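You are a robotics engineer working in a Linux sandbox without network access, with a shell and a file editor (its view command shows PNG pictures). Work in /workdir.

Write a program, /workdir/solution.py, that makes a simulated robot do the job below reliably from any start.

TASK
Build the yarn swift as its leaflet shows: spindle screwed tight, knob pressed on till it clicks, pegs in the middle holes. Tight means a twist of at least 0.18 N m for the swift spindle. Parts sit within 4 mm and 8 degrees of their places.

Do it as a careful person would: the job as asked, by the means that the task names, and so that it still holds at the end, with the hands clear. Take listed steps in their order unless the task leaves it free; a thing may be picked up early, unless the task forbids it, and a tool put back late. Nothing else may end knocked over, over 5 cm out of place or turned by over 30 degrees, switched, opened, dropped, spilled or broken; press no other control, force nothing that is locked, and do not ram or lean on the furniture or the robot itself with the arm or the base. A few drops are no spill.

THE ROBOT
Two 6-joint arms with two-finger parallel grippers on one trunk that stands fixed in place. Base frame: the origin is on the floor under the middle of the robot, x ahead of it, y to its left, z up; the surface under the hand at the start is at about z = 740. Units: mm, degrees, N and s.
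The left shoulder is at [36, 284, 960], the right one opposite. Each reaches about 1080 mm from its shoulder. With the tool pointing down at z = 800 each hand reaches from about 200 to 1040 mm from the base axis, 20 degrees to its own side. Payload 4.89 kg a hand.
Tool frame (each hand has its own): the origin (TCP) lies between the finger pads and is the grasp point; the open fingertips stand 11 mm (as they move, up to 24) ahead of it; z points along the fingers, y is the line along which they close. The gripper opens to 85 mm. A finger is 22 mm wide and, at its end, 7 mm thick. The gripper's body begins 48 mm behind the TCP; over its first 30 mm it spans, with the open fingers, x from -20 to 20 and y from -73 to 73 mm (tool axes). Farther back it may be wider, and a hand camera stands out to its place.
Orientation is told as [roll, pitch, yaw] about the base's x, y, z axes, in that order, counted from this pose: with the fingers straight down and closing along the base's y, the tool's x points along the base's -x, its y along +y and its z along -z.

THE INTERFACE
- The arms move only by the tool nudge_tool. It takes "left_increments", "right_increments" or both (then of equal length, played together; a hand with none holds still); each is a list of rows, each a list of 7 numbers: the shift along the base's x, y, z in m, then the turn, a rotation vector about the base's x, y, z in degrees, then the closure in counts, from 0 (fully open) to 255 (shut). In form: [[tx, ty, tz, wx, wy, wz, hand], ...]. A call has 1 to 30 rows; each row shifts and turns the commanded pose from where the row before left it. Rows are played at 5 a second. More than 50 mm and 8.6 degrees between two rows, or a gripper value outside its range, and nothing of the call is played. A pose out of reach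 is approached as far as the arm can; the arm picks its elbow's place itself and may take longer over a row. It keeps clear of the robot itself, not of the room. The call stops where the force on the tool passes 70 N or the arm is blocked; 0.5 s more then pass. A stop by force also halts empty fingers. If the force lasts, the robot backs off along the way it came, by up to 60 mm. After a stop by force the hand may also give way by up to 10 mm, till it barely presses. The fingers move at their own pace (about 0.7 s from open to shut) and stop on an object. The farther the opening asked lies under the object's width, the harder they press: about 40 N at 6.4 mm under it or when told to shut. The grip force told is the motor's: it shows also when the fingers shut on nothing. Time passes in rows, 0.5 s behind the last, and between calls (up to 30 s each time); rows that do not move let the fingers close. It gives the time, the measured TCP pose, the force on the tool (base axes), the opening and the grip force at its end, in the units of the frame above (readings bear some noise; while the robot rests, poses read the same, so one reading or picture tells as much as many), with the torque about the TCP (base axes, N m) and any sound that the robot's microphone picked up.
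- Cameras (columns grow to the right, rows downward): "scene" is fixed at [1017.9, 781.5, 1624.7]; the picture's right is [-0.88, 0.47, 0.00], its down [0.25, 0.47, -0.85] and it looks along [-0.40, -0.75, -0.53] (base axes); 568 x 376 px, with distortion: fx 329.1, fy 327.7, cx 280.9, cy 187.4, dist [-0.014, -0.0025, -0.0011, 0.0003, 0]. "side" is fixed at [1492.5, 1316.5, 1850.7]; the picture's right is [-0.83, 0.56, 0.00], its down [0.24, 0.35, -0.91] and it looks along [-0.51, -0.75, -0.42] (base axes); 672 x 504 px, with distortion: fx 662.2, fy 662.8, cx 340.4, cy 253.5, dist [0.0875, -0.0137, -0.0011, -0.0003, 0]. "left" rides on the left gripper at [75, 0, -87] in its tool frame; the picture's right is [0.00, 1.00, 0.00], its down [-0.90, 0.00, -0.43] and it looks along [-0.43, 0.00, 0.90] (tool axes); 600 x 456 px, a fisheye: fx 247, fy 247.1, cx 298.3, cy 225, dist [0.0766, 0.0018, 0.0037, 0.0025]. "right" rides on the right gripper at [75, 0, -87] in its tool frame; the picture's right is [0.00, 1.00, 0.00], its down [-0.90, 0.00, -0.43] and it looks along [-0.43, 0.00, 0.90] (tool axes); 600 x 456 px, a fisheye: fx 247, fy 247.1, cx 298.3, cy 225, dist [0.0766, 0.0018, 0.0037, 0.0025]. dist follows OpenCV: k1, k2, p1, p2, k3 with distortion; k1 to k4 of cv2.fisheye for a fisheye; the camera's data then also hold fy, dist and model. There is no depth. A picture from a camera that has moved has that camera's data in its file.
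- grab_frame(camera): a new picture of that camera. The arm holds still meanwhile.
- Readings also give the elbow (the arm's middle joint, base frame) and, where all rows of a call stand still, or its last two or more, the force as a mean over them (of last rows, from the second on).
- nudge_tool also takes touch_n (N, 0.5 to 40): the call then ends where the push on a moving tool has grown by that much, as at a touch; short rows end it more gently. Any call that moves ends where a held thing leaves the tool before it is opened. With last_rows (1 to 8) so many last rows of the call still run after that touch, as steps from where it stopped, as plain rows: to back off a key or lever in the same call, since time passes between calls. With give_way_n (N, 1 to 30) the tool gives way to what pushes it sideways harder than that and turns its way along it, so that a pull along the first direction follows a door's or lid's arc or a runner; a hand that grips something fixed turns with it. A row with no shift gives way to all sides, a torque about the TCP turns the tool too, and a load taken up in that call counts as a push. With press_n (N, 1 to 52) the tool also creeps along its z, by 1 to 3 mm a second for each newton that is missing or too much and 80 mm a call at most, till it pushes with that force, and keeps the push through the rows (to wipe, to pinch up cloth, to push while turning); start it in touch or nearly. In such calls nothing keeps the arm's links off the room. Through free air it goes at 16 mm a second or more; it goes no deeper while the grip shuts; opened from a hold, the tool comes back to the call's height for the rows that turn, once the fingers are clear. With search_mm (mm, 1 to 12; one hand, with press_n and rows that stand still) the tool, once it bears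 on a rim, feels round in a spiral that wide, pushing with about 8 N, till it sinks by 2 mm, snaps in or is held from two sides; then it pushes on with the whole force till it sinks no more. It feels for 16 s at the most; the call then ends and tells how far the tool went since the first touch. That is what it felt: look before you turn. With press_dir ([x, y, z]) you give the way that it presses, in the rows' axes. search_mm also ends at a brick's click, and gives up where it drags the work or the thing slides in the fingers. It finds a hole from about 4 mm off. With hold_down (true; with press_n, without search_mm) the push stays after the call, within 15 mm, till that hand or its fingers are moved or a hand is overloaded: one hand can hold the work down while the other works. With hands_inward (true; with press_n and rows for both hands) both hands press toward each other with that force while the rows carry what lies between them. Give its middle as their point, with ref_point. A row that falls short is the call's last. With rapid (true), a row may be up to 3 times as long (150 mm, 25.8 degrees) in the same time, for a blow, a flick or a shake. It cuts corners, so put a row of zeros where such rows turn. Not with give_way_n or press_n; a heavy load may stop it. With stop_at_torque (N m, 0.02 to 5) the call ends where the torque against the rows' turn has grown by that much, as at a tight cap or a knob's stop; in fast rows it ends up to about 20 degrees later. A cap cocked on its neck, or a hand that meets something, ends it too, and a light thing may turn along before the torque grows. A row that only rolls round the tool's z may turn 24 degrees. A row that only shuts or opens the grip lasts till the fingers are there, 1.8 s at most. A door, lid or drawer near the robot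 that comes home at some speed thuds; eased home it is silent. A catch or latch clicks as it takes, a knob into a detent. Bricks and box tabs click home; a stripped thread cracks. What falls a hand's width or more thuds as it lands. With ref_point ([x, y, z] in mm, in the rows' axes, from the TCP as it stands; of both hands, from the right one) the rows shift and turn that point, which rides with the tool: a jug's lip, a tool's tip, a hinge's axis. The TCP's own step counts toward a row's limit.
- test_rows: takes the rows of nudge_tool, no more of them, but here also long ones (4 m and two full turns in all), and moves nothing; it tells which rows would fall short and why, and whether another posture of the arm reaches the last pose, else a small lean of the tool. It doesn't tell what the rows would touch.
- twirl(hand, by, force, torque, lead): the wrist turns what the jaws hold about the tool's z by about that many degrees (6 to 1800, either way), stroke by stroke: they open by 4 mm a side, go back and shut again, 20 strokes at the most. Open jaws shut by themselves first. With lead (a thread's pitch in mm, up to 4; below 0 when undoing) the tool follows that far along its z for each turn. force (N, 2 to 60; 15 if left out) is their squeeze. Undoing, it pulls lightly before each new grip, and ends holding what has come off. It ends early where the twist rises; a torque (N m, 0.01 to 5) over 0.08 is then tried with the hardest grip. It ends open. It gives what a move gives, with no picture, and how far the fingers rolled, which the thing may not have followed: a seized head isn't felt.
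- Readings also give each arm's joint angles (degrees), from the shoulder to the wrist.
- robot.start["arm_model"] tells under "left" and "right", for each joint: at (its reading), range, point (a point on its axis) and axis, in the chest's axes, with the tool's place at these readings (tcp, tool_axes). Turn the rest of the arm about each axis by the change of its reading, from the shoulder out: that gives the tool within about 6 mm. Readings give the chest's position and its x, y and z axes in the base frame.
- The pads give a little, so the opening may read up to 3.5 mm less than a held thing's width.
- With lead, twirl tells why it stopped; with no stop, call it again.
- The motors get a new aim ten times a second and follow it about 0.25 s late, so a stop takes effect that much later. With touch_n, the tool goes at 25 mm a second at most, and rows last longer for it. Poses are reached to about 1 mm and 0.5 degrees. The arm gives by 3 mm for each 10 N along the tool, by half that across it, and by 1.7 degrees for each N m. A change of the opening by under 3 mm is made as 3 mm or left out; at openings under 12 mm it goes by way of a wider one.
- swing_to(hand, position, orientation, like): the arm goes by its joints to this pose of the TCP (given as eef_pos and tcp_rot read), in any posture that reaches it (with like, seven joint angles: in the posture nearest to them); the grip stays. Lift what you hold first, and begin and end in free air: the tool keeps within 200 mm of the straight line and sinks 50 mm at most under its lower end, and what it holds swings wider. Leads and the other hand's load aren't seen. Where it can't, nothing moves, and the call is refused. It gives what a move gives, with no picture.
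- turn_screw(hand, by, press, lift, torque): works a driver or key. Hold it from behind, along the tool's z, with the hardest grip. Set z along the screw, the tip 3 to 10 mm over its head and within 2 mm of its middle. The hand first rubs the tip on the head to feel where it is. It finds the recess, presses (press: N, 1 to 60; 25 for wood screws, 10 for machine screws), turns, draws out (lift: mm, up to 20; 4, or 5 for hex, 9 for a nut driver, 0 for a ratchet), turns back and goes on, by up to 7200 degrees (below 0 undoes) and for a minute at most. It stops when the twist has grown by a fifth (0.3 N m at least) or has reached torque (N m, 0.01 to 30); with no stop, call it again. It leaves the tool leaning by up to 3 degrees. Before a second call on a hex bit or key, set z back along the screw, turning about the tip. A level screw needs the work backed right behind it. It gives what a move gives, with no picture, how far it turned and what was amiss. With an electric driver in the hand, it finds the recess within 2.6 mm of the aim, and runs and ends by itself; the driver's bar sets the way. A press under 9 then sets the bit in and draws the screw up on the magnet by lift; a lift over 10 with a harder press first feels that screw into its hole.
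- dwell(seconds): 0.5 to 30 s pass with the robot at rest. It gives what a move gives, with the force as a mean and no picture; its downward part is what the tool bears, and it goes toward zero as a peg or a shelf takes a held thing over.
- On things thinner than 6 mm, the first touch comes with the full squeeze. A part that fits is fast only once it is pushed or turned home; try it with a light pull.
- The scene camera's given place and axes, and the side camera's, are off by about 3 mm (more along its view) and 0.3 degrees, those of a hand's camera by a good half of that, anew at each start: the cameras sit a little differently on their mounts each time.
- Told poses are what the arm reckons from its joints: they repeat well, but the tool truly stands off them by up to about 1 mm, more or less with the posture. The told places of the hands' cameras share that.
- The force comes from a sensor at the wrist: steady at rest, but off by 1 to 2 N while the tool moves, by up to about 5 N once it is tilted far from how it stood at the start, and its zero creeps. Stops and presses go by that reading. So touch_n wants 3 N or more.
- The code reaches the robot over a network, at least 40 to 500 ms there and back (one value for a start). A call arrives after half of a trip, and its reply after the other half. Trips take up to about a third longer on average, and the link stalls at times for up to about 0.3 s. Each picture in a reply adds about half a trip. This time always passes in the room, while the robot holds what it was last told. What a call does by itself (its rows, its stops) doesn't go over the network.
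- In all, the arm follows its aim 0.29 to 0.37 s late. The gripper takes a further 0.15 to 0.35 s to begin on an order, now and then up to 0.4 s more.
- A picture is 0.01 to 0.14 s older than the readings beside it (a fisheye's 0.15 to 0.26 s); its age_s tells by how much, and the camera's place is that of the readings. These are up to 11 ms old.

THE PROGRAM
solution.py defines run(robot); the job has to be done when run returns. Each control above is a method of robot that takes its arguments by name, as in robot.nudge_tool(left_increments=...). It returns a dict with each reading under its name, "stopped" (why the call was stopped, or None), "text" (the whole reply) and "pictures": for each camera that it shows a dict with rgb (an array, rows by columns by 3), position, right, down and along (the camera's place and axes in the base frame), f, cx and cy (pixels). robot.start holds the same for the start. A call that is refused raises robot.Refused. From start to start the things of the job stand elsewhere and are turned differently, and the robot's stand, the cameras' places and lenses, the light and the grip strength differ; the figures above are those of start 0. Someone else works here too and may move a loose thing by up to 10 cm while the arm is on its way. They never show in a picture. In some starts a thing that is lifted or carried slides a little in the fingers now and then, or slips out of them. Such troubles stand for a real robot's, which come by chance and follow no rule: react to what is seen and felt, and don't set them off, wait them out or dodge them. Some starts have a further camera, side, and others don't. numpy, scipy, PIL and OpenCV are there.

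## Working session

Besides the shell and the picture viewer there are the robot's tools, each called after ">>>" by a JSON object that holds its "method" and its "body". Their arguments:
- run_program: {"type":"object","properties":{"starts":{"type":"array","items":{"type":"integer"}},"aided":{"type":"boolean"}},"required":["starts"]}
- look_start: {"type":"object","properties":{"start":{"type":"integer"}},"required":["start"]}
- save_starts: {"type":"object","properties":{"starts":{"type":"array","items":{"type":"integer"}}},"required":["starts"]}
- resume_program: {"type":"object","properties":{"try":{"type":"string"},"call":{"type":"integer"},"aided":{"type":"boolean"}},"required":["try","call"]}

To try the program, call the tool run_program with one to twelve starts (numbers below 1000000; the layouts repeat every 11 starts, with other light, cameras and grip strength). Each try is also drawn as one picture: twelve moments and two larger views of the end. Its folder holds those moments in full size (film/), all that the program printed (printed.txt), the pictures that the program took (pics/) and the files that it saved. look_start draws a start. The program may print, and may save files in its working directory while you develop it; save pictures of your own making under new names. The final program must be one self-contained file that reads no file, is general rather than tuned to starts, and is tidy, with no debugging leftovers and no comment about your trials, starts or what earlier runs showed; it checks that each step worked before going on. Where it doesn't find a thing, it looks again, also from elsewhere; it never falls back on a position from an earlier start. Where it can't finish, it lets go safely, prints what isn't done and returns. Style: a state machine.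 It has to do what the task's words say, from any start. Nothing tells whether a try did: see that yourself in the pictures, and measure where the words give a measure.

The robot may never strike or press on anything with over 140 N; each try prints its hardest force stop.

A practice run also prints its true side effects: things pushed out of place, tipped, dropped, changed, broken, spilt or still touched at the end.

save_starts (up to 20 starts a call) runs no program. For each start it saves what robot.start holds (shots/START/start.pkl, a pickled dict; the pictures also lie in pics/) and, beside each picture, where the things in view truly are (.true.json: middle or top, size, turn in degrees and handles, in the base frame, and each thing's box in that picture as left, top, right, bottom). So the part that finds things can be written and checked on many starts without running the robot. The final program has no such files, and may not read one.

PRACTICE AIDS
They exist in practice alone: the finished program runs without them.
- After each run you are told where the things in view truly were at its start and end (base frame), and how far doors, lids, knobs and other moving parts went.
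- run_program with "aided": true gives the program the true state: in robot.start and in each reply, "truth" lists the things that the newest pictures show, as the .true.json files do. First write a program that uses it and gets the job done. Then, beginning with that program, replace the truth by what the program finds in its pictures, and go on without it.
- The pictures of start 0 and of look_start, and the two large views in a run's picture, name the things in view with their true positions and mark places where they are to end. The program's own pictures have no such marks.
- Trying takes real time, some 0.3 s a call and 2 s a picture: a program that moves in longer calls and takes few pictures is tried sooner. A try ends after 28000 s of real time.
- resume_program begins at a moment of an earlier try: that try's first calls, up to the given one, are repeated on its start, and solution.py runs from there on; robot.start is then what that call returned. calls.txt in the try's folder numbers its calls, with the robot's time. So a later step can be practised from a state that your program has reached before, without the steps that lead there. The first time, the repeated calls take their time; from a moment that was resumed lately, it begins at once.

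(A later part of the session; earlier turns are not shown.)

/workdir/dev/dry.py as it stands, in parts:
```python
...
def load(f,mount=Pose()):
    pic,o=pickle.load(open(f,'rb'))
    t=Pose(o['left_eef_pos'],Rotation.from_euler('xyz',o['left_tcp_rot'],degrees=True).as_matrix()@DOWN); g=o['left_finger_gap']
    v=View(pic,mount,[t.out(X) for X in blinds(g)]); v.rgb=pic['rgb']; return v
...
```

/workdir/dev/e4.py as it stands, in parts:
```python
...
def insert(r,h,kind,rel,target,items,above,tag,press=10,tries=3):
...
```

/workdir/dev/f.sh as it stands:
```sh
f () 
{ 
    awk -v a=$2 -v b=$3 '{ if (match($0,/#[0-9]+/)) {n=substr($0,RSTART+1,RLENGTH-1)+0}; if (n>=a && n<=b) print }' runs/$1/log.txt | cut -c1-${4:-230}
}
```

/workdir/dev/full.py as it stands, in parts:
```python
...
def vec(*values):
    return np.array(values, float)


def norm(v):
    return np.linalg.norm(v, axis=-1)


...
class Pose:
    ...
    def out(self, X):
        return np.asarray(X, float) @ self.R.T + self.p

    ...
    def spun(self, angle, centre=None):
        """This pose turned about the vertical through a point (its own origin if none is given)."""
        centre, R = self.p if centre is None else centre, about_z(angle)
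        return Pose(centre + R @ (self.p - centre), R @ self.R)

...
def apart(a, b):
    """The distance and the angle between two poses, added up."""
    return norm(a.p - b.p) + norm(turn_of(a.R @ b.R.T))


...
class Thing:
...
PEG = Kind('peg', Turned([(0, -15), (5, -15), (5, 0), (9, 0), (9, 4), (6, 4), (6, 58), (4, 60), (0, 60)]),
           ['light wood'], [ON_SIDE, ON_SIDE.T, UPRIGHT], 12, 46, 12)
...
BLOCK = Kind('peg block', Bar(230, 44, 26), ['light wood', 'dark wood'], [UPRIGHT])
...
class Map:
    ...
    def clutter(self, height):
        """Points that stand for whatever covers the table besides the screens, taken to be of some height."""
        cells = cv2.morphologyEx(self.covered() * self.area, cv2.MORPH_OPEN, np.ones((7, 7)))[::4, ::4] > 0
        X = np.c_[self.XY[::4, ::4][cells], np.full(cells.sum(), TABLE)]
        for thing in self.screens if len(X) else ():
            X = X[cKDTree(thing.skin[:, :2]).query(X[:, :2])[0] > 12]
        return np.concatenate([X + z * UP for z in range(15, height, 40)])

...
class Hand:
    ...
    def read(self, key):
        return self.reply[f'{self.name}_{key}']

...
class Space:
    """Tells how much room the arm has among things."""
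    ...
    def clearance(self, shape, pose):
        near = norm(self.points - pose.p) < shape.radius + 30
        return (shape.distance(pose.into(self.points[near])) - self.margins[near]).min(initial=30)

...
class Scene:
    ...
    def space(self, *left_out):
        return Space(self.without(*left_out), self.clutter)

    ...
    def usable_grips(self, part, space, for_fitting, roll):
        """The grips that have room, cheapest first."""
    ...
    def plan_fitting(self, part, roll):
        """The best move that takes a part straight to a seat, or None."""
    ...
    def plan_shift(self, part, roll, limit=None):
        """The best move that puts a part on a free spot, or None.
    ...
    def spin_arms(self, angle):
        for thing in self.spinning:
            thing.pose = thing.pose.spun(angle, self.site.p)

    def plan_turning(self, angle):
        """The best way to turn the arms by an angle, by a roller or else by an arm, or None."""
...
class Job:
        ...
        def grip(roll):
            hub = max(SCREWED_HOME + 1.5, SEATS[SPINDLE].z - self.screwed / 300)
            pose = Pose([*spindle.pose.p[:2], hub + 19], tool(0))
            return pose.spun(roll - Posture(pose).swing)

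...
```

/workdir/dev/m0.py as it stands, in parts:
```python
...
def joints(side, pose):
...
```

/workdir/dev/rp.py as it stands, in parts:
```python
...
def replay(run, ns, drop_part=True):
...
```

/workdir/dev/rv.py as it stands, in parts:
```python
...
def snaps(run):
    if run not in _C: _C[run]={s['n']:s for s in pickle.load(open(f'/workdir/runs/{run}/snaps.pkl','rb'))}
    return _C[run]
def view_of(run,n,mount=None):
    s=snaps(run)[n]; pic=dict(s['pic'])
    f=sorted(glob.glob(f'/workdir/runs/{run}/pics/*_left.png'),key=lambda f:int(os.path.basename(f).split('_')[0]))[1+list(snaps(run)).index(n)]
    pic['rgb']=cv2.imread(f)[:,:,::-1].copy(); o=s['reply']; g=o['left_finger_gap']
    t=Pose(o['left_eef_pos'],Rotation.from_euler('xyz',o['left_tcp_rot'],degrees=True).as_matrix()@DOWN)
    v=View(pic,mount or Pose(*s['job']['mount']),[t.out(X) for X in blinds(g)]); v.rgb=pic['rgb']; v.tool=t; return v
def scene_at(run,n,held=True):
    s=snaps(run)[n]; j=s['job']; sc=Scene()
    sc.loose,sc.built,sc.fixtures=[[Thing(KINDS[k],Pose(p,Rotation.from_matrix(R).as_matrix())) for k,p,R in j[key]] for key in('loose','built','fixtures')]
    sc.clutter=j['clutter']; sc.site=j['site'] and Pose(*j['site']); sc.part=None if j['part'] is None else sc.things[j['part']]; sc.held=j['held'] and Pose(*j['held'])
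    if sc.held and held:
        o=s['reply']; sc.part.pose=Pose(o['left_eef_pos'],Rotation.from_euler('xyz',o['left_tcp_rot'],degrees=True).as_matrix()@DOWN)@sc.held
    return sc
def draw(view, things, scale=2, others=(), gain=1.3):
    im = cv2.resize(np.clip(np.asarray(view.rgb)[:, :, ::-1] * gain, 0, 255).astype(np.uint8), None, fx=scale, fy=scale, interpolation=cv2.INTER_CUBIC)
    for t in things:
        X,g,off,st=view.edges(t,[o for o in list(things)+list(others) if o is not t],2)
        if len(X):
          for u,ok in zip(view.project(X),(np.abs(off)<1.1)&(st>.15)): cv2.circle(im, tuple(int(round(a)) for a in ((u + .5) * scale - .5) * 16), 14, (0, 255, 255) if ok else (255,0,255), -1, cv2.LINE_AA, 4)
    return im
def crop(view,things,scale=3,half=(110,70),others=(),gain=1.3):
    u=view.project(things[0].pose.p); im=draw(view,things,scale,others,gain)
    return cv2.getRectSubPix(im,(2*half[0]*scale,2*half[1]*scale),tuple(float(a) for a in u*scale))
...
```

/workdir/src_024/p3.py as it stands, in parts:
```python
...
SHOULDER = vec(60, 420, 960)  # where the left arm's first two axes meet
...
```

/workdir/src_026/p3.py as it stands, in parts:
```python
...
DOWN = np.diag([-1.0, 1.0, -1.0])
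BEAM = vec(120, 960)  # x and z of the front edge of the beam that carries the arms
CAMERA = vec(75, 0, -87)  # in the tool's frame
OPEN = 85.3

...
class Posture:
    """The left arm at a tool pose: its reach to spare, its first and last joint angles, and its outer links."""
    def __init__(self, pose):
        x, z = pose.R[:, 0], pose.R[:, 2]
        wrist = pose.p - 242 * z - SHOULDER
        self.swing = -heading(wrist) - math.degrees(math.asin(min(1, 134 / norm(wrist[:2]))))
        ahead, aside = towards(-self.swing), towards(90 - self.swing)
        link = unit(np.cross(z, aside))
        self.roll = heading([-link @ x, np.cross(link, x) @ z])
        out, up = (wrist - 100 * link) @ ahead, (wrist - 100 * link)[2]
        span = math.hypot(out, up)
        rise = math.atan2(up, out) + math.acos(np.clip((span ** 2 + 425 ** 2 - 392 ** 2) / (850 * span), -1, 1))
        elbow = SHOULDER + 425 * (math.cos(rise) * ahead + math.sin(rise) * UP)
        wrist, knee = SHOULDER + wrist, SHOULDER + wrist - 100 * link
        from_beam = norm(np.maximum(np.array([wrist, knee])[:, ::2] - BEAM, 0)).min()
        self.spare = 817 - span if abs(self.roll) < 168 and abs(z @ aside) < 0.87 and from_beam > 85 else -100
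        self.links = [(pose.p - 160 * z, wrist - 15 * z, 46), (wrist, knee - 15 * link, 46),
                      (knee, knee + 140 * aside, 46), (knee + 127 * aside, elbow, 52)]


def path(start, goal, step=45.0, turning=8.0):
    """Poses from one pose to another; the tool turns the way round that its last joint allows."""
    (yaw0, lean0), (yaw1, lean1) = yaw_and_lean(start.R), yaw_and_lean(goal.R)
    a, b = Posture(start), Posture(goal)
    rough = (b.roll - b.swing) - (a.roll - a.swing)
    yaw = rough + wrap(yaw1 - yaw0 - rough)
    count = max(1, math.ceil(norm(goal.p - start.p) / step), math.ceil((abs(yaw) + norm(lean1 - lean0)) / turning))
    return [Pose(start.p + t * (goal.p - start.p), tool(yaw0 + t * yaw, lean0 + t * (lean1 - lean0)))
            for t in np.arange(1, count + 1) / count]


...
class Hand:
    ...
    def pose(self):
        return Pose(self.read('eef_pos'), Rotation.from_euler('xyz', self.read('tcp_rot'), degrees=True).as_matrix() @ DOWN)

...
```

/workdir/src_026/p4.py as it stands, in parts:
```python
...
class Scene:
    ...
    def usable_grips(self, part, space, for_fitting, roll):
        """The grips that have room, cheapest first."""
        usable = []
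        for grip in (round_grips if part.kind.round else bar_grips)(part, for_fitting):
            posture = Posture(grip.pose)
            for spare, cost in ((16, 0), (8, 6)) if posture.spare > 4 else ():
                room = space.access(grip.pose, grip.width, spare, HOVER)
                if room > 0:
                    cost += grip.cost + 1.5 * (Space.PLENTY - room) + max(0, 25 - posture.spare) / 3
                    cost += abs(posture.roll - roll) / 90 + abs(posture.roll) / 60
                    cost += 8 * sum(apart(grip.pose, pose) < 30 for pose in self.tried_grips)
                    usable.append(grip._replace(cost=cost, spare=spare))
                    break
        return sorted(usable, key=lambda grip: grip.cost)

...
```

```bash
cd /workdir && cat dev/dbg.py; cat dev/rv.py; cat dev/rp.py; cat dev/ed.py; cat dev/sm.py
```

```text
# ---- development wrapper
import pickle, time, traceback
np.set_printoptions(precision=1, suppress=True, linewidth=200)
_L = open('log.txt', 'w')
_snaps = []
_DROPS, _SEED = {}, 0
#CONFIG
def log(*a):
    print(*a, file=_L, flush=True)
class _Proxy:
    def __init__(s, r):
        s.rng, s.dropped, s.entered, s.decided = np.random.default_rng(_SEED + int(abs(r.start['left_eef_pos'][0]) * 10)), [], 0, -1
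        s.r, s.start, s.Refused, s.n, s.truth, s.last, s.job, s.state = r, r.start, r.Refused, 0, [], r.start, None, ''
    def nudge_tool(s, **k):
        s.n += 1
        rows = k.get('left_increments', [])
        if s.state == 'carry' and len(rows) >= 7 and s.job.move.step and s.job.held is not None and rows[0][6] == 255 and s.decided != s.entered:
            s.decided = s.entered
            name = s.job.part.kind.name
            if s.rng.random() < _DROPS.get(name, 0) and s.dropped.count(name) < (2 if name in ('peg', 'roller') else 1):
                s.dropped.append(name)
                cut = int(s.rng.integers(3, len(rows) - 2)); c = 255 * (1 - (s.last['left_finger_gap'] + 12) / OPEN)
                s.r.nudge_tool(left_increments=rows[:cut] + [r[:6] + [c] for r in rows[cut:cut + 3]]); s.n += 1
                o = s.last = dict(s.r.nudge_tool(left_increments=[[0] * 6 + [255]] * 2)); o['stopped'] = 'TEST DROP'
                log(f"      TESTDROP #{s.n} {name} row {cut}/{len(rows)} at {(Pose(o['left_eef_pos'], s.job.hand.aim.R) @ s.job.held).p}")
                return o
        o = s.last = s.r.nudge_tool(**k)
        opts = {a: b for a, b in k.items() if 'increments' not in a and a != 'press_dir'}
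        extra = [l for l in o['text'].split('\n') if not l.startswith(('left_', 'right_', 'chest', 't:', 'left joints', 'right joints'))]
        tr = {x['name']: x['yaw'] for x in o.get('truth') or []}
        if s.state == 'screw' and 'swift spindle' in tr and 'upper swift foot' in tr: extra.append(f"rel {wrap(tr['swift spindle'] - tr['upper swift foot'])} foot {tr['upper swift foot']}")
        if opts or o['stopped'] or any('heard' in l for l in extra):
            log(f"      #{s.n} {o['t']} {opts} p {vec(*o['left_eef_pos'])} F {o['left_force']} M {o['left_moment']} gap {o['left_finger_gap']} | {' / '.join(e[:110] for e in extra)}")
        return o
    def grab_frame(s, **k):
        s.n += 1
        o = s.r.grab_frame(**k)
        s.truth = o.get('truth') or s.truth
        pic = o['pictures']['left']
        _snaps.append(dict(n=s.n, state=s.state, t=s.last['t'], pic={a: b for a, b in pic.items() if a != 'rgb'}, reply={a: b for a, b in s.last.items() if a.startswith('left')}, truth=s.truth, job=_state(s.job)))
        cv2.imwrite(f'v{s.n:04d}.png', np.asarray(pic['rgb'])[:, :, ::-1]) if _KEEP else None
        return o
_KEEP = False
def _state(j):
    d = lambda ts: [(t.kind.name, t.pose.p, t.pose.R) for t in ts]
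    P = lambda p: p and (p.p, p.R)
    sc = j.scene
    return dict(loose=d(sc.loose), built=d(sc.built), fixtures=d(sc.fixtures), site=P(sc.site), mount=P(j.hand.mount), held=P(j.held), clutter=sc.clutter.astype(np.float32),
                part=sc.things.index(j.part) if j.part in sc.things else None, twists=list(j.twists), screwed=j.screwed, presses=j.presses)
_KEY = {'lower foot': 'lower', 'upper foot': 'upper', 'lower arm': 'arm', 'upper arm': 'arm', 'peg block': 'block', 'peg': 'swift peg'}
def _err(t, truth):
    c = [x for x in truth if _KEY.get(t.kind.name, t.kind.name) in x['name']]
    if not c or t.kind is LEAFLET: return ''
    mid = t.pose.out((t.shape.skin.max(0) + t.shape.skin.min(0)) / 2)
    x = min(c, key=lambda x: norm(vec(*x['centre']) - mid) + (0 if t.kind.round else abs(wrap(t.pose.yaw - x['yaw'], 180))))
    return f"err {mid - x['centre']}" + (f" yaw {wrap(t.pose.yaw - x['yaw'], 180):.1f}" if not t.kind.round else '') + f" ttilt {x.get('tilt')}"
_refit = Scene.refit
def _refit2(self, views, thing, *a):
    before = thing.pose
    e = _refit(self, views, thing, *a)
    if thing is _J.part or not e.good and len(views) > 1 or a:
        log(f"      refit {thing.kind.name} {thing.pose.p} d {thing.pose.p - before.p} w {turn_of(thing.pose.R @ before.R.T)} shown {e.shown:.1f} col {e.colour:.2f} bare {e.bare:.2f} edges {e.edges:.2f} votes {e.votes} {'' if e.good else 'BAD'} {_err(thing, _J.robot.truth)}")
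    return e
Scene.refit = _refit2
_locate = Scene.locate_swift
def _locate2(self, views):
    before = [t.pose for t in self.built]
    ok = _locate(self, views)
    for i in {0, min(4, len(before) - 1) if len(before) > 4 else 0}:
        t = self.built[i]; e = Evidence(views, t, self.things)
        log(f"      swift {t.kind.name} {t.pose.p} yaw {t.pose.yaw:.1f} d {t.pose.p - before[i].p} w {turn_of(t.pose.R @ before[i].R.T)} edges {e.edges:.2f} {'' if ok else 'BAD'} {_err(t, _J.robot.truth)}")
    return ok
Scene.locate_swift = _locate2
_detect = Scene.detect
def _detect2(self, views):
    _detect(self, views); missing = self.missing
    log('      detect: missing', [k.name for k in missing], 'clutter', len(self.clutter), [(t.kind.name, t.pose.p.round().tolist(), round(tilt(t.pose.R[:, 2]))) for t in self.fixtures + self.loose])
    return missing
Scene.detect = _detect2
def _wrap(name):
    f = getattr(Job, name)
    def g(self):
        r = self.robot; r.state = name; r.entered += 1
        log(f"#{r.n} t={r.last['t']} {name} {self.part.kind.name if self.part else ''}")
        try:
            nxt = f(self)
        except Setback as e:
            log(f'   SETBACK #{r.n} in {name}: {e}'); raise
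        finally:
            pickle.dump(_snaps, open('snaps.pkl', 'wb'))
        if name in ('plan', 'inspect') and isinstance(self.move, Turning):
            log(f'      TURNING {self.move.angle:.1f} width {self.move.grip.width} at {self.move.grip.pose.p}')
        if name == 'plan' and isinstance(self.move, Move):
            m = self.move
            log(f"      {'FIT' if m.step else 'SHIFT'} {m.grip.source.p} -> {m.target.p} width {m.grip.width:.0f} spare {m.grip.spare} lean {tilt(-m.grip.pose.R[:, 2]):.0f} roll {Posture(m.grip.pose).roll:.0f}")
        if name == 'calibrate':
            log('      mount', np.round(self.hand.mount.p, 2).tolist(), np.round(turn_of(self.hand.mount.R), 2).tolist())
        if name == 'lower' and self.held:
            log('      high', (self.hand.pose @ self.held).p - self.move.target.p)
        if name == 'pick' and self.held:
            log('      gap', self.hand.gap, 'held', self.held.p)
        return nxt
    g.__name__ = name
    setattr(Job, name, g)
for _n in 'park survey look_closer calibrate choose examine plan drag pick carry align lower release count_in screw press_knob inspect turn_arms recover leave'.split():
    _wrap(_n)
def run(robot):
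    global _J
    p = _Proxy(robot); _J = p.job = Job(p)
    try:
        _J.run()
    except Exception:
        log(traceback.format_exc()); raise
    log('END', p.last['t'], p.n)
import sys,pickle,time,os,glob
sys.path.insert(0,'/workdir/dev'); import mont
exec(open('/workdir/dev/full.py').read())
np.set_printoptions(precision=1,suppress=True,linewidth=200)
KINDS={k.name:k for k in set(STEPS)|{BLOCK,LEAFLET}}
_C={}
def snaps(run):
    if run not in _C: _C[run]={s['n']:s for s in pickle.load(open(f'/workdir/runs/{run}/snaps.pkl','rb'))}
    return _C[run]
def view_of(run,n,mount=None):
    s=snaps(run)[n]; pic=dict(s['pic'])
    f=sorted(glob.glob(f'/workdir/runs/{run}/pics/*_left.png'),key=lambda f:int(os.path.basename(f).split('_')[0]))[1+list(snaps(run)).index(n)]
    pic['rgb']=cv2.imread(f)[:,:,::-1].copy(); o=s['reply']; g=o['left_finger_gap']
    t=Pose(o['left_eef_pos'],Rotation.from_euler('xyz',o['left_tcp_rot'],degrees=True).as_matrix()@DOWN)
    v=View(pic,mount or Pose(*s['job']['mount']),[t.out(X) for X in blinds(g)]); v.rgb=pic['rgb']; v.tool=t; return v
def scene_at(run,n,held=True):
    s=snaps(run)[n]; j=s['job']; sc=Scene()
    sc.loose,sc.built,sc.fixtures=[[Thing(KINDS[k],Pose(p,Rotation.from_matrix(R).as_matrix())) for k,p,R in j[key]] for key in('loose','built','fixtures')]
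    sc.clutter=j['clutter']; sc.site=j['site'] and Pose(*j['site']); sc.part=None if j['part'] is None else sc.things[j['part']]; sc.held=j['held'] and Pose(*j['held'])
    if sc.held and held:
        o=s['reply']; sc.part.pose=Pose(o['left_eef_pos'],Rotation.from_euler('xyz',o['left_tcp_rot'],degrees=True).as_matrix()@DOWN)@sc.held
    return sc
def draw(view, things, scale=2, others=(), gain=1.3):
    im = cv2.resize(np.clip(np.asarray(view.rgb)[:, :, ::-1] * gain, 0, 255).astype(np.uint8), None, fx=scale, fy=scale, interpolation=cv2.INTER_CUBIC)
    for t in things:
        X,g,off,st=view.edges(t,[o for o in list(things)+list(others) if o is not t],2)
        if len(X):
          for u,ok in zip(view.project(X),(np.abs(off)<1.1)&(st>.15)): cv2.circle(im, tuple(int(round(a)) for a in ((u + .5) * scale - .5) * 16), 14, (0, 255, 255) if ok else (255,0,255), -1, cv2.LINE_AA, 4)
    return im
def crop(view,things,scale=3,half=(110,70),others=(),gain=1.3):
    u=view.project(things[0].pose.p); im=draw(view,things,scale,others,gain)
    return cv2.getRectSubPix(im,(2*half[0]*scale,2*half[1]*scale),tuple(float(a) for a in u*scale))
PAL=dict(table=(60,160,60),blue=(255,0,0),red=(0,0,255),grey=(230,230,230),brass=(0,255,255),black=(40,40,40)); PAL['light wood']=(120,190,240); PAL['dark wood']=(30,60,130)
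def labels(v):
    im=sum(v.shares[k][...,None]*np.array(c) for k,c in PAL.items())+(1-sum(v.shares.values()))[...,None]*np.array((255,0,255))
    im[~v.usable]*=.4
    return im.astype(np.uint8)
def ev(e): return {k:round(float(v),2) for k,v in vars(e).items()}
exec(open('/workdir/dev/rv.py').read())
def replay(run, ns, drop_part=True):
    S=snaps(run); ns=[n for n in S if ns[0]<=n<=ns[1]]
    sc=scene_at(run,ns[0],False); vs=[view_of(run,n) for n in ns]
    sc.inland=np.zeros(Map.SIZE)
    if drop_part and sc.part in sc.loose: sc.loose.remove(sc.part)
    nb=len(sc.built); t0=time.process_time(); sc.detect(vs); miss=sc.missing
    print(run,ns,[S[n]['state'] for n in ns][0],'built',nb,'->',len(sc.built),'missing',[k.name for k in miss],f'{time.process_time()-t0:.0f}s','clutter',len(sc.clutter))
    for t in sc.loose: print('   ',t.kind.name,t.pose.p,'tilt',round(tilt(t.pose.R[:,2])),'usual',round(t.as_usual,2), 'way' if sc.site and sc.in_the_way(t) else '')
    return sc,vs
def sub(f,pairs):
    s=open(f).read()
    for a,b in pairs:
        if isinstance(a,tuple): i=s.index(a[0]); j=s.index(a[1],i); s=s[:i]+b+s[j:]
        else:
            assert s.count(a)==1,(f,a,s.count(a)); s=s.replace(a,b)
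    open(f,'w').write(s)
import sys,re,glob
for d in sorted(glob.glob(f'/workdir/runs/{sys.argv[1]}_*')):
    L=open(d+'/log.txt').read().split('\n'); print('==',d.split('/')[-1],L[-2][:60]); st=''; cnt=0; seen=set()
    for i,l in enumerate(L):
        if l.startswith('#'):
            if ' align ' in l and ' align ' in st: print('  realign',l)
            st=l; cnt=0
            if re.search(r' (drag|turn_arms|look_closer) ',l) and l.split()[2] not in seen: print('  ',l); seen.add(l.split()[2]) if 'closer' in l else 0
        elif 'SETBACK' in l:
            key=l.split(' in ',1)[1]
            if key not in seen or 'to be seen' not in l: print('  ',st,'|',l.strip()[:150])
            seen.add(key)
        elif 'SHIFT' in l or 'TURNING' in l or 'TESTDROP' in l: print('  ',st,l.strip())
        elif 'search_mm' in l: print('   search',st,re.findall(r'first touch: (\[.*?\])',l),l.split('|')[-1].split('/')[-1][-60:])
        elif 'Traceback' in l: print('\n'.join(L[i:]))
        elif l.strip().startswith('refit'):
            cnt+=1
            if cnt==6 and ' align ' in st: print('   multistart',st)
```

```bash
cd /workdir && cat /tmp/t16.py; OMP_NUM_THREADS=1 python3 /tmp/t16.py; ls runs/027_start130 | head -20; grep -n -i "blocked" runs/027_start130/log.txt | cut -c1-400
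```

```text
exec(open('/workdir/dev/rv.py').read())
run='027_start130'; S=snaps(run)
n=[n for n in S if 180<n<187][0]; sc=scene_at(run,n); o=S[n]['reply']; print(o['left_joint angles'],o['left_elbow'])
t=Pose(o['left_eef_pos'],Rotation.from_euler('xyz',o['left_tcp_rot'],degrees=True).as_matrix()@DOWN)
t=Pose((537.2,-185.8,776.8),t.R); q=Posture(t); print(yaw_and_lean(t.R),q.swing,q.roll,t.R[:,2]@towards(90-q.swing))
for a,b,r in q.links:
    L=sc.fixtures[0].skin; X=L-a; al=np.clip(X@(b-a)/norm(b-a)**2,0,1); d=norm(X-al[:,None]*(b-a)); print(a,b,r,'leaflet',d.min()-r,L[d.argmin()])
    G=t.out(gripper_body(45,22).corners); X=G-a; al=np.clip(X@(b-a)/norm(b-a)**2,0,1); d=norm(X-al[:,None]*(b-a)); print('    gripper',d.min()-r)
print(sc.fixtures[0].pose.p,sc.fixtures[0].pose.yaw)
[53.4, 54.0, 0.0, 87.1, 172.3, 131.3, -132.3] [259.0, 140.0, 1210.0]
(-173.6932616057368, array([49.7,  5.3])) 53.72859964526515 -131.91439865596743 0.6625293816633878
[ 415.3 -198.9  879.6] [ 341.5 -206.9  942. ] 46 leaflet 73.82248094353564 [ 465.7 -292.9  825.1]
    gripper 11.393379409126986
[ 352.9 -205.6  932.4] [ 294.5 -126.1  873.3] 46 leaflet 123.50760766479553 [ 464.5 -321.1  878. ]
    gripper 51.00071671925234
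[ 302.1 -136.4  881. ] [415.  -53.6 881. ] 46 leaflet 181.39240607460337 [ 466.5 -276.   793.3]
    gripper 37.41561536306017
[404.5 -61.3 881. ] [ 270.1  133.7 1193.5] 52 leaflet 186.49098086735407 [ 467.9 -243.9  741.3]
    gripper 43.4057485375092
[ 677.5 -257.1  740.3] 177.48403094883759
calls.txt
film
film.png
log.txt
pics
printed.txt
snaps.pkl
solution.py
145:      #188 355.1 {} p [ 538.6 -186.3  776.6] F [0.7, 1.0, 0.5] M [-0.14, 0.07, -0.09] gap 45.2 | the left forearm leant on something, up to 75 N / hardest press of base, trunk or arm so far: 61 N / stops so far: 1 / stopped in row 1 (left hand): the arm was blocked; the commanded pose is now the measured one
146:   SETBACK #188 in pick: the hand did not get there: stopped in row 1 (left hand): the arm was blocked; the commanded pose is now the measured one
```

```bash
cd /workdir && python3 -c "
import pickle
s=pickle.load(open('shots/0/start.pkl','rb'))
import pprint
pprint.pprint(s['arm_model']['left'])
print(s.keys())
"; ls runs/027_start130/film
```

```text
{'at': [10.03, 13.02, 0.0, 84.0, 97.2, 89.91, 9.77],
 'axis': [[0.0, 0.0, -1.0],
          [0.1742, 0.9847, 0.0],
          [0.0, 0.0, 0.0],
          [0.1742, 0.9847, 0.0],
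          [-0.1742, -0.9847, 0.0],
          [0.9847, -0.1742, 0.0032],
          [-0.0029, 0.0021, 1.0]],
 'point': [[60.0, 420.0, 0.0],
           [36.0, 284.1, 0.0],
           [36.0, 284.1, 0.0],
           [153.1, 396.4, 414.1],
           [536.2, 328.7, 366.2],
           [514.0, 203.6, 366.2],
           [612.8, 186.0, 266.5]],
 'range': [[-170.0, 170.0],
           [-95.0, 112.0],
           [0.0, 0.0],
           [2.0, 164.0],
           [-66.0, 273.0],
           [-170.0, 170.0],
           [-175.0, 175.0]],
 'slides': [False, False, False, False, False, False, False],
 'tcp': [613.2, 185.7, 124.4],
 'tool_axes': [[-1.0, 0.0045, -0.0029],
               [0.0045, 1.0, -0.0021],
               [0.0029, -0.0021, -1.0]]}
dict_keys(['stopped', 'text', 't', 'left_eef_pos', 'left_tcp_rot', 'left_force', 'left_moment', 'left_finger_gap', 'left_gripper_force', 'left_joint angles', 'left_elbow', 'right_eef_pos', 'right_tcp_rot', 'right_force', 'right_moment', 'right_finger_gap', 'right_gripper_force', 'right_joint angles', 'right_elbow', 'chest position', 'chest axes', 'pictures', 'arm_model'])
00_0s.png
01_81s.png
02_121s.png
03_207s.png
04_320s.png
05_450s.png
06_700s.png
07_924s.png
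08_1143s.png
09_1408s.png
10_1645s.png
11_1934s.png
```

```bash
cd /workdir && cat > /tmp/t17.py <<'E'
exec(open('/workdir/dev/rv.py').read())
run='027_start130'; S=snaps(run)
for n in S:
    if 170<n<215:
        print(n,S[n]['state'],[(x['name'][-8:],np.round(x['centre']).tolist(),x.get('tilt')) for x in S[n]['truth'] if any(k in x['name'] for k in ('block','peg','leaflet','spindle'))])
E
OMP_NUM_THREADS=1 python3 /tmp/t17.py; . dev/f.sh; f 027_start130 176 200 260; sed -n 180,192p runs/027_start130/calls.txt | cut -c1-300
```

```text
171 survey [('wift peg', [455.0, 50.0, 788.0], 0), ('wift peg', [451.0, 6.0, 788.0], 0), ('wift peg', [447.0, -39.0, 788.0], 0), ('wift peg', [443.0, -84.0, 788.0], 0), (' spindle', [540.0, -182.0, 755.0], 90)]
174 survey [('wift peg', [455.0, 50.0, 788.0], 0), ('wift peg', [451.0, 6.0, 788.0], 0), ('wift peg', [447.0, -39.0, 788.0], 0), ('wift peg', [443.0, -84.0, 788.0], 0), (' spindle', [540.0, -182.0, 755.0], 90)]
177 survey [('wift peg', [455.0, 50.0, 788.0], 0), ('wift peg', [451.0, 6.0, 788.0], 0), ('wift peg', [447.0, -39.0, 788.0], 0), ('wift peg', [443.0, -84.0, 788.0], 0), (' spindle', [540.0, -182.0, 755.0], 90), ('eg block', [447.0, -44.0, 753.0], 0)]
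180 examine [('wift peg', [455.0, 50.0, 788.0], 0), ('wift peg', [451.0, 6.0, 788.0], 0), ('wift peg', [447.0, -39.0, 788.0], 0), ('wift peg', [443.0, -84.0, 788.0], 0), (' spindle', [540.0, -182.0, 755.0], 90), ('eg block', [447.0, -44.0, 753.0], 0)]
185 pick [('wift peg', [455.0, 50.0, 788.0], 0), ('wift peg', [451.0, 6.0, 788.0], 0), ('wift peg', [447.0, -39.0, 788.0], 0), ('wift peg', [443.0, -84.0, 788.0], 0), (' spindle', [540.0, -182.0, 755.0], 90), ('eg block', [447.0, -44.0, 753.0], 0)]
193 survey [('wift peg', [455.0, 50.0, 788.0], 0), ('wift peg', [451.0, 6.0, 788.0], 0), ('wift peg', [448.0, -39.0, 788.0], 0), ('wift peg', [444.0, -85.0, 788.0], 0), (' spindle', [540.0, -182.0, 755.0], 90), ('eg block', [447.0, -44.0, 753.0], 0)]
196 survey [('wift peg', [455.0, 50.0, 788.0], 0), ('wift peg', [451.0, 6.0, 788.0], 0), ('wift peg', [448.0, -39.0, 788.0], 0), ('wift peg', [444.0, -85.0, 788.0], 0), (' spindle', [540.0, -182.0, 755.0], 90), ('eg block', [447.0, -44.0, 753.0], 0)]
199 survey [('wift peg', [455.0, 50.0, 788.0], 0), ('wift peg', [451.0, 6.0, 788.0], 0), ('wift peg', [448.0, -39.0, 788.0], 0), ('wift peg', [444.0, -85.0, 788.0], 0), (' spindle', [540.0, -182.0, 755.0], 90), (' leaflet', [673.0, -352.0, 873.0], 0)]
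202 survey [('wift peg', [455.0, 50.0, 788.0], 0), ('wift peg', [451.0, 6.0, 788.0], 0), ('wift peg', [448.0, -39.0, 788.0], 0), ('wift peg', [444.0, -85.0, 788.0], 0), (' spindle', [540.0, -182.0, 755.0], 90)]
205 survey [('wift peg', [455.0, 50.0, 788.0], 0), ('wift peg', [451.0, 6.0, 788.0], 0), ('wift peg', [448.0, -39.0, 788.0], 0), ('wift peg', [444.0, -85.0, 788.0], 0), (' spindle', [540.0, -182.0, 755.0], 90)]
208 survey [('wift peg', [455.0, 50.0, 788.0], 0), ('wift peg', [451.0, 6.0, 788.0], 0), ('wift peg', [448.0, -39.0, 788.0], 0), ('wift peg', [444.0, -85.0, 788.0], 0), (' spindle', [540.0, -182.0, 755.0], 90), ('eg block', [447.0, -44.0, 753.0], 0)]
211 examine [('wift peg', [455.0, 50.0, 788.0], 0), ('wift peg', [451.0, 6.0, 788.0], 0), ('wift peg', [448.0, -39.0, 788.0], 0), ('wift peg', [444.0, -85.0, 788.0], 0), (' spindle', [540.0, -182.0, 755.0], 90), (' leaflet', [673.0, -352.0, 873.0], 0)]
#177 t=320.1 choose spindle
#177 t=320.1 examine spindle
      refit spindle [ 550.8 -181.2  754.5] d [ 0.7  0.9 -1.3] w [ 0.9 -6.2 -1.7] shown 1.0 col 0.74 bare 0.02 edges 0.78 votes 95  err [ 1.3 -0.3 -1.3] ttilt 90
      refit spindle [ 550.8 -181.3  755. ] d [-0.1 -0.1  0.5] w [ 0.  -0.3  0.1] shown 1.0 col 0.74 bare 0.02 edges 0.78 votes 95  err [ 1.3 -0.3 -0.9] ttilt 90
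#180 t=336.4 plan spindle
      FIT [ 550.8 -181.3  755. ] -> [633.2 -20.1 774. ] width 29 spare 16 lean 50 roll -132
#180 t=336.4 pick spindle
      refit spindle [ 549.9 -181.2  755.2] d [-0.9  0.1  0.2] w [ 0.  -0.3  3. ] shown 1.0 col 0.73 bare 0.01 edges 0.64 votes 56  err [ 0.5 -0.7 -0.7] ttilt 90
      refit spindle [ 549.9 -181.2  755.4] d [-0.   0.   0.2] w [ 0.  -0.2  0. ] shown 1.0 col 0.74 bare 0.01 edges 0.64 votes 58  err [ 0.5 -0.7 -0.6] ttilt 90
      #187 353.9 {'touch_n': 6} p [ 537.2 -185.8  776.8] F [0.3, 1.2, 0.8] M [-0.17, 0.09, -0.11] gap 45.2 | the left forearm leant on something, up to 54 N / hardest press of base, trunk or arm so far: 54 N
      #188 355.1 {} p [ 538.6 -186.3  776.6] F [0.7, 1.0, 0.5] M [-0.14, 0.07, -0.09] gap 45.2 | the left forearm leant on something, up to 75 N / hardest press of base, trunk or arm so far: 61 N / stops so far: 1 / stopped in row 1 (left hand): the arm was bl
   SETBACK #188 in pick: the hand did not get there: stopped in row 1 (left hand): the arm was blocked; the commanded pose is now the measured one
#188 t=355.1 recover spindle
#188 t=355.1 survey spindle
      swift lower foot [632.4 -20.4 750.5] yaw 133.9 d [-0.8  0.3 -0. ] w [ 0.   0.  -0.1] edges 0.69  err [ 1.4 -1.4  0.5] yaw -0.1 ttilt 0
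      refit spindle [632.4 -19.8 774. ] d [0. 0. 0.] w [0. 0. 0.] shown 3.1 col 0.03 bare 0.00 edges 0.11 votes -320 BAD err [ 92.4 162.2  28.6] ttilt 90
      refit spindle [632.4 -19.8 774. ] d [0. 0. 0.] w [0. 0. 0.] shown 3.1 col 0.02 bare 0.00 edges 0.10 votes -328 BAD err [ 92.4 162.2  28.6] ttilt 90
      detect: missing [] clutter 1004 [('leaflet', [677.0, -258.0, 740.0], 28), ('peg block', [447.0, -45.0, 754.0], 0), ('lower arm', [893.0, -29.0, 750.0], 0), ('upper arm', [974.0, 16.0, 751.0], 180), ('peg', [445.0, -85.0, 767.0], 0), ('peg', [456.0, 51.0,
180 336.6 s grab_frame
181 338.8 s nudge_tool
182 345.7 s nudge_tool
183 349.0 s nudge_tool
184 350.0 s nudge_tool
185 350.3 s grab_frame
186 351.7 s nudge_tool
187 353.9 s nudge_tool
188 355.1 s nudge_tool
189 362.0 s nudge_tool
190 363.3 s nudge_tool
191 365.2 s nudge_tool
192 366.3 s nudge_tool
```

```bash
cd /workdir && python3 dev/sm.py 027 | grep -v multistart | cut -c1-210 | awk '/== 027_start128/,/== 027_start130/'; python3 dev/sm.py 027 | grep -v multistart | cut -c1-210 | awk '/== 027_start132/,/== 027_start999/'
```

```text
== 027_start128 END 1855.4 964
   #34 t=77.2 plan roller SHIFT [681.8 -47.6 762.5] -> [ 548.  -120.   762.5] width 30 spare 16 lean 0 roll -3
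   #60 t=118.5 plan roller SHIFT [608.9 -86.7 762.5] -> [ 548.  -192.   762.5] width 30 spare 16 lean 0 roll 17
   #139 t=242.1 plan spindle SHIFT [ 658.5 -227.   753.2] -> [ 680.  -180.   754.4] width 29 spare 16 lean 0 roll -3
   #177 t=303.9 carry spindle TESTDROP #179 spindle row 25/30 at [694.4 -47.5 799.4]
   #177 t=303.9 carry spindle | SETBACK #179 in carry: the hand did not get there: TEST DROP
   #201 t=353.2 plan spindle SHIFT [ 593.4 -300.8  753. ] -> [ 560.  -288.   754.4] width 29 spare 16 lean 0 roll 15
   #364 t=661.6 carry lower arm TESTDROP #366 lower arm row 20/30 at [751.6 -66.1 818.9]
   #364 t=661.6 carry lower arm | SETBACK #366 in carry: the hand did not get there: TEST DROP
   #411 t=744.0 drag upper arm
   #453 t=817.1 carry upper arm TESTDROP #455 upper arm row 5/30 at [943.  -96.1 793.5]
   #453 t=817.1 carry upper arm | SETBACK #455 in carry: the hand did not get there: TEST DROP
   #523 t=949.9 carry knob TESTDROP #525 knob row 17/26 at [637.5 -28.3 840.1]
   #523 t=949.9 carry knob | SETBACK #525 in carry: the hand did not get there: TEST DROP
   #632 t=1111.1 carry peg TESTDROP #634 peg row 7/27 at [ 522.6 -141.3  811.1]
   #632 t=1111.1 carry peg | SETBACK #634 in carry: the hand did not get there: TEST DROP
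   #653 t=1138.2 look_closer peg
   #719 t=1307.1 choose peg | SETBACK #719 in choose: the peg is not to be seen
   #774 t=1460.7 plan roller SHIFT [ 548.1 -119.8  762.5] -> [512.  -96.  762.5] width 30 spare 16 lean 0 roll 97
   #804 t=1503.8 plan roller SHIFT [ 612.6 -172.7  762.5] -> [ 620.  -192.   762.5] width 30 spare 16 lean 0 roll 67
   #830 t=1538.6 plan peg SHIFT [ 535.8 -141.9  749.4] -> [488.  -36.  748.7] width 75 spare 16 lean 0 roll -50
   #867 t=1598.9 carry peg TESTDROP #869 peg row 25/30 at [598.2 -59.4 885.5]
   #867 t=1598.9 carry peg | SETBACK #869 in carry: the hand did not get there: TEST DROP
   #915 t=1733.8 plan peg | SETBACK #915 in plan: there is no way to take the peg
   #936 t=1770.8 plan peg | SETBACK #936 in plan: there is no way to take the peg
   #963 t=1847.5 plan peg | SETBACK #963 in plan: there is no way to take the peg
== 027_start130 END 1933.4 1043
== 027_start132 END 802.8 436
   #70 t=122.6 carry upper foot TESTDROP #72 upper foot row 5/15 at [ 753.3 -122.2  795.2]
   #70 t=122.6 carry upper foot | SETBACK #72 in carry: the hand did not get there: TEST DROP
   #130 t=220.2 carry spindle TESTDROP #132 spindle row 3/30 at [ 413.7 -219.5  776. ]
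   #130 t=220.2 carry spindle | SETBACK #132 in carry: the hand did not get there: TEST DROP
   #132 t=224.7 survey spindle | SETBACK #133 in survey: the hand did not get there: stopped in row 3 (left hand): the held thing left the tool; the commanded pose is now the measured
   #155 t=267.8 pick spindle | SETBACK #158 in pick: the hand did not get there: out of reach
   #180 t=315.1 pick spindle | SETBACK #183 in pick: the hand did not get there: out of reach
   #205 t=363.2 pick spindle | SETBACK #208 in pick: the hand did not get there: out of reach
   #230 t=407.8 pick spindle | SETBACK #233 in pick: the hand did not get there: out of reach
   #255 t=455.6 pick spindle | SETBACK #258 in pick: the hand did not get there: out of reach
   #280 t=500.7 pick spindle | SETBACK #284 in pick: the hand did not get there: out of reach
   #306 t=550.7 pick spindle | SETBACK #309 in pick: the hand did not get there: out of reach
   #331 t=598.3 pick spindle | SETBACK #334 in pick: the hand did not get there: out of reach
   #356 t=647.4 pick spindle | SETBACK #359 in pick: the hand did not get there: out of reach
   #381 t=692.1 pick spindle | SETBACK #384 in pick: the hand did not get there: out of reach
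   #406 t=739.5 pick spindle | SETBACK #409 in pick: the hand did not get there: out of reach
   #431 t=786.6 pick spindle | SETBACK #435 in pick: the hand did not get there: out of reach
== 027_start133 END 2247.4 949
   #46 t=98.3 carry lower foot TESTDROP #48 lower foot row 14/30 at [608.9  22.2 819.9]
   #46 t=98.3 carry lower foot | SETBACK #48 in carry: the hand did not get there: TEST DROP
   #109 t=211.9 carry upper foot TESTDROP #111 upper foot row 5/30 at [806.7  67.3 820.3]
   #109 t=211.9 carry upper foot | SETBACK #111 in carry: the hand did not get there: TEST DROP
   #158 t=306.7 plan spindle SHIFT [ 451.4 -136.   755.3] -> [ 440.  -108.   754.4] width 29 spare 16 lean 0 roll 121
   #301 t=596.0 pick lower arm | SETBACK #305 in pick: the lower arm is no longer where it was
   search #345 t=691.9 lower lower arm ['[0.5, 1.1, -18.0]'] ain, or is held from two sides; the commanded pose is now th
   #359 t=716.1 drag upper arm
   #390 t=777.8 plan upper arm SHIFT [1021.6   73.7  748.7] -> [836.  48. 748.] width 28 spare 16 lean 42 roll 109
   #588 t=1113.7 carry peg TESTDROP #590 peg row 15/30 at [ 525.8 -104.8  810.7]
   #588 t=1113.7 carry peg | SETBACK #590 in carry: the hand did not get there: TEST DROP
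   #609 t=1146.9 look_closer peg
   #615 t=1180.2 choose peg | SETBACK #615 in choose: the peg is not to be seen
   #663 t=1333.4 examine peg | SETBACK #666 in examine: the peg is not seen where it lay
   #804 t=1778.2 examine peg | SETBACK #807 in examine: the peg is not seen where it lay
   #945 t=2232.8 examine peg | SETBACK #948 in examine: the peg is not seen where it lay
```

```bash
cd /workdir && cat > /tmp/e7.py <<'E'
import sys; sys.path.insert(0,'/workdir/dev'); from ed import sub
sub('/workdir/src/p3.py',[
("""BEAM = vec(120, 960)  # x and z of the front edge of the beam that carries the arms
""","""BEAM = vec(120, 960)  # x and z of the front edge of the beam that carries the arms
PARKED_ARM = vec(150, -320)  # x and y of the right upper arm while that arm is parked
"""),
(("        from_beam = norm(","\n\ndef path"),
"""        joints = np.array([wrist, knee, pose.p - 150 * z, pose.out(CAMERA)])
        free = (norm(np.maximum(joints[:2, ::2] - BEAM, 0)).min() > 85 and norm(joints[:, :2] - PARKED_ARM).min() > 145
                and norm((joints[:2] - SHOULDER + 134 * aside)[:, :2]).min() > 160)
        self.spare = 817 - span if free and abs(self.roll) < 168 and abs(z @ aside) < 0.82 else -100
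        self.links = [(pose.p - 160 * z, wrist - 15 * z, 46), (wrist, knee - 15 * link, 46),
                      (knee, knee + 120 * aside, 46), (knee + 110 * aside, knee + 170 * aside, 58),
                      (knee + 127 * aside, elbow, 58)]
""")])
sub('/workdir/src/p4.py',[
("""        \"\"\"The grips that have room, cheapest first.\"\"\"""","""        \"\"\"The grips that have room and have not failed twice, cheapest first.\"\"\""""),
("""            posture = Posture(grip.pose)
            for spare, cost in ((16, 0), (8, 6)) if posture.spare > 4 else ():""",
"""            posture, tried = Posture(grip.pose), sum(apart(grip.pose, pose) < 30 for pose in self.tried_grips)
            for spare, cost in ((16, 0), (8, 6)) if posture.spare > 4 and tried < 2 else ():"""),
("""                    cost += abs(posture.roll - roll) / 90 + abs(posture.roll) / 60
                    cost += 8 * sum(apart(grip.pose, pose) < 30 for pose in self.tried_grips)
""","""                    cost += abs(posture.roll - roll) / 90 + abs(posture.roll) / 60 + 8 * tried
""")])
E
python3 /tmp/e7.py && python3 dev/build.py && cat > /tmp/t18.py <<'E'
exec(open('/workdir/dev/rv.py').read())
ok,bad=pickle.load(open('/tmp/okbad.pkl','rb'))
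print('ok kept',np.mean([Posture(Pose(*p)).spare>4 for p in ok]),len(ok))
import collections
print(collections.Counter((w[:50],Posture(Pose(p,R)).spare>4) for w,p,R,a,b in bad))
run='027_start128'; S=snaps(run); ns=[n for n in S if n>869]; print([(n,S[n]['state']) for n in ns])
n=[n for n in ns if S[n]['state']=='examine'][0]
sc=scene_at(run,n); v=view_of(run,n)
print(sc.part.kind.name,sc.part.pose.p,sc.part.pose.R[:,2],[(t.kind.name,t.pose.p,round(t.pose.yaw)) for t in sc.built])
cv2.imwrite('/tmp/a.png',draw(v,[sc.part],2,sc.things))
E
OMP_NUM_THREADS=1 python3 /tmp/t18.py
```

```text
ok kept 0.9904250501390955 15457
Counter({('the arm would meet the other arm', False): 46, ("the arm would meet the robot's body", False): 16, ("the arm would meet the robot's body", True): 2, ('the arm would meet the other arm', True): 1})
[(873, 'survey'), (876, 'survey'), (879, 'survey'), (882, 'survey'), (885, 'survey'), (888, 'survey'), (891, 'look_closer'), (894, 'look_closer'), (897, 'survey'), (900, 'survey'), (903, 'survey'), (906, 'survey'), (909, 'survey'), (912, 'survey'), (915, 'examine'), (918, 'survey'), (921, 'survey'), (924, 'survey'), (927, 'survey'), (930, 'survey'), (933, 'survey'), (936, 'examine'), (939, 'survey'), (942, 'survey'), (945, 'survey'), (948, 'survey'), (951, 'survey'), (954, 'survey'), (957, 'look_closer'), (960, 'look_closer'), (963, 'examine')]
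peg [718.3  42.8 750. ] [-0.5 -0.9 -0. ] [('lower foot', array([691.7, -36.6, 750. ]), 45), ('upper foot', array([692. , -36.2, 750.2]), 135), ('spindle', array([691.8, -36. , 768.1]), 46), ('washer', array([692.1, -36. , 780.1]), 30), ('lower arm', array([692.5, -35.8, 792.5]), 91), ('upper arm', array([692.5, -36.3, 792.8]), -178), ('knob', array([692.7, -36.7, 813.2]), 0), ('peg', array([602.6, -39.2, 799.5]), 112), ('peg', array([ 694.5, -127. ,  799.7]), 111), ('peg', array([689.9,  54.3, 800. ]), 126)]
```

View /tmp/a.png

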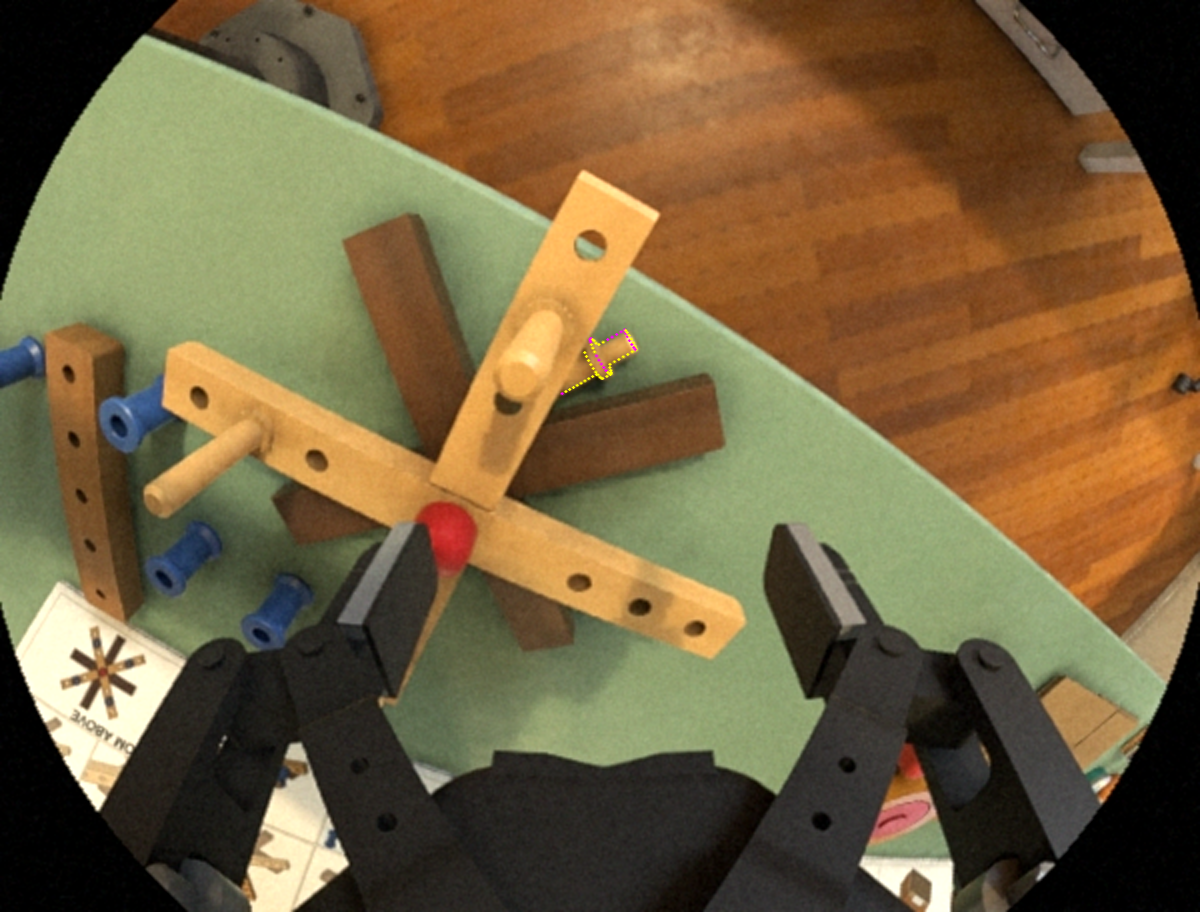

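```bash
cd /workdir && cat > /tmp/t19.py <<'E'
exec(open('/workdir/dev/rp.py').read())
run='027_start128'; sc,vs=replay(run,(897,912))
part=[t for t in sc.loose if t.kind is PEG][0]; print('skew',sc.skew,sc.site.p,sc.site.yaw)
for angle in (0,22,-22,45,-45):
    sc.spin_arms(angle); t0=time.time()
    a=sc.usable_grips(part,sc.space(part),False,0); b=sc.plan_fitting(part,0); c=sc.plan_shift(part,0); d=sc.plan_shift(part,0,40)
    sc.spin_arms(-angle)
    beside=Space(sc.fixtures+sc.loose,sc.clutter)
    print(angle,len(a),bool(b),bool(c),bool(d),angle and bool(sc.plan_turning(angle)),[ (t.kind.name,round(min(beside.clearance(t.shape,t.pose.spun(x,sc.site.p)) for x in np.linspace(0,angle,6)))) for t in sc.spinning],round(time.time()-t0))
print(sc.clutter[(norm(sc.clutter[:,:2]-sc.site.p[:2])<170)&(sc.clutter[:,2]<760)])
E
OMP_NUM_THREADS=1 python3 /tmp/t19.py
```

```text
027_start128 [897, 900, 903, 906, 909, 912] survey built 10 -> 10 missing [] 12s clutter 1070
    roller [ 618.5 -192.1  762.5] tilt 0 usual 1.0 
    roller [ 546.8 -191.3  762.8] tilt 0 usual 1.0 
    roller [511.  -96.1 762.8] tilt 0 usual 1.0 
    roller [ 380.1 -132.6  762.8] tilt 0 usual 1.0 
    peg [718.3  42.8 750. ] tilt 92 usual -1.0 
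skew 0.6400337470189825 [691.7 -36.6 740. ] 45.40850360377862
0 0 False False False 0 [('lower arm', 28), ('upper arm', 30), ('peg', 30), ('peg', 30), ('peg', 30)] 1
22 0 False False False True [('lower arm', 28), ('upper arm', 30), ('peg', 30), ('peg', 30), ('peg', 30)] 3
-22 0 False False False True [('lower arm', 17), ('upper arm', 30), ('peg', 30), ('peg', 30), ('peg', 26)] 3
45 0 False False False True [('lower arm', 28), ('upper arm', 30), ('peg', 30), ('peg', 30), ('peg', 30)] 3
-45 0 False False False True [('lower arm', 18), ('upper arm', 30), ('peg', 30), ('peg', 30), ('peg', 26)] 2
[]
```

```bash
cd /workdir && cat > /tmp/t20.py <<'E'
exec(open('/workdir/dev/rv.py').read())
run='027_start133'; S=snaps(run); ns=[n for n in S if 590<n<670]; print([(n,S[n]['state']) for n in ns])
print([(x['name'],x['centre'],x.get('tilt'),x.get('yaw')) for x in S[666]['truth'] if 'peg' in x['name']])
ims=[]
for n in (612,615,666):
    sc=scene_at(run,n); v=view_of(run,n)
    blk=[t for t in sc.fixtures if t.kind is BLOCK][0]
    t=Thing(PEG,Pose((523,-72,781)))
    ims.append(crop(v,[t]+([sc.part] if n==666 else []),3,(70,70),sc.things))
print(blk.pose.p,blk.pose.yaw,sc.part.pose.p,sc.part.pose.R[:,2])
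cv2.imwrite('/tmp/a.png',np.hstack(ims))
E
OMP_NUM_THREADS=1 python3 /tmp/t20.py
```

```text
[(594, 'survey'), (597, 'survey'), (600, 'survey'), (603, 'survey'), (606, 'survey'), (609, 'survey'), (612, 'look_closer'), (615, 'look_closer'), (618, 'survey'), (621, 'survey'), (624, 'survey'), (627, 'survey'), (630, 'survey'), (633, 'survey'), (636, 'look_closer'), (639, 'look_closer'), (642, 'look_closer'), (645, 'look_closer'), (648, 'survey'), (651, 'survey'), (654, 'survey'), (657, 'survey'), (660, 'survey'), (663, 'survey'), (666, 'examine'), (669, 'survey')]
[('swift peg', [523.0, -72.0, 804.0], 0, 150.0), ('swift peg', [354.0, -210.0, 822.0], 0, 154.0), ('swift peg', [423.0, -317.0, 822.0], 0, 160.0), ('swift peg', [461.0, -141.0, 822.0], 0, 168.0), ('peg block', [524.0, 7.0, 753.0], 0, -176.0)]
[524.6   7.2 754.3] 93.56949013509923 [529.3 -82.6 767.4] [ 0. -0.  1.]
```

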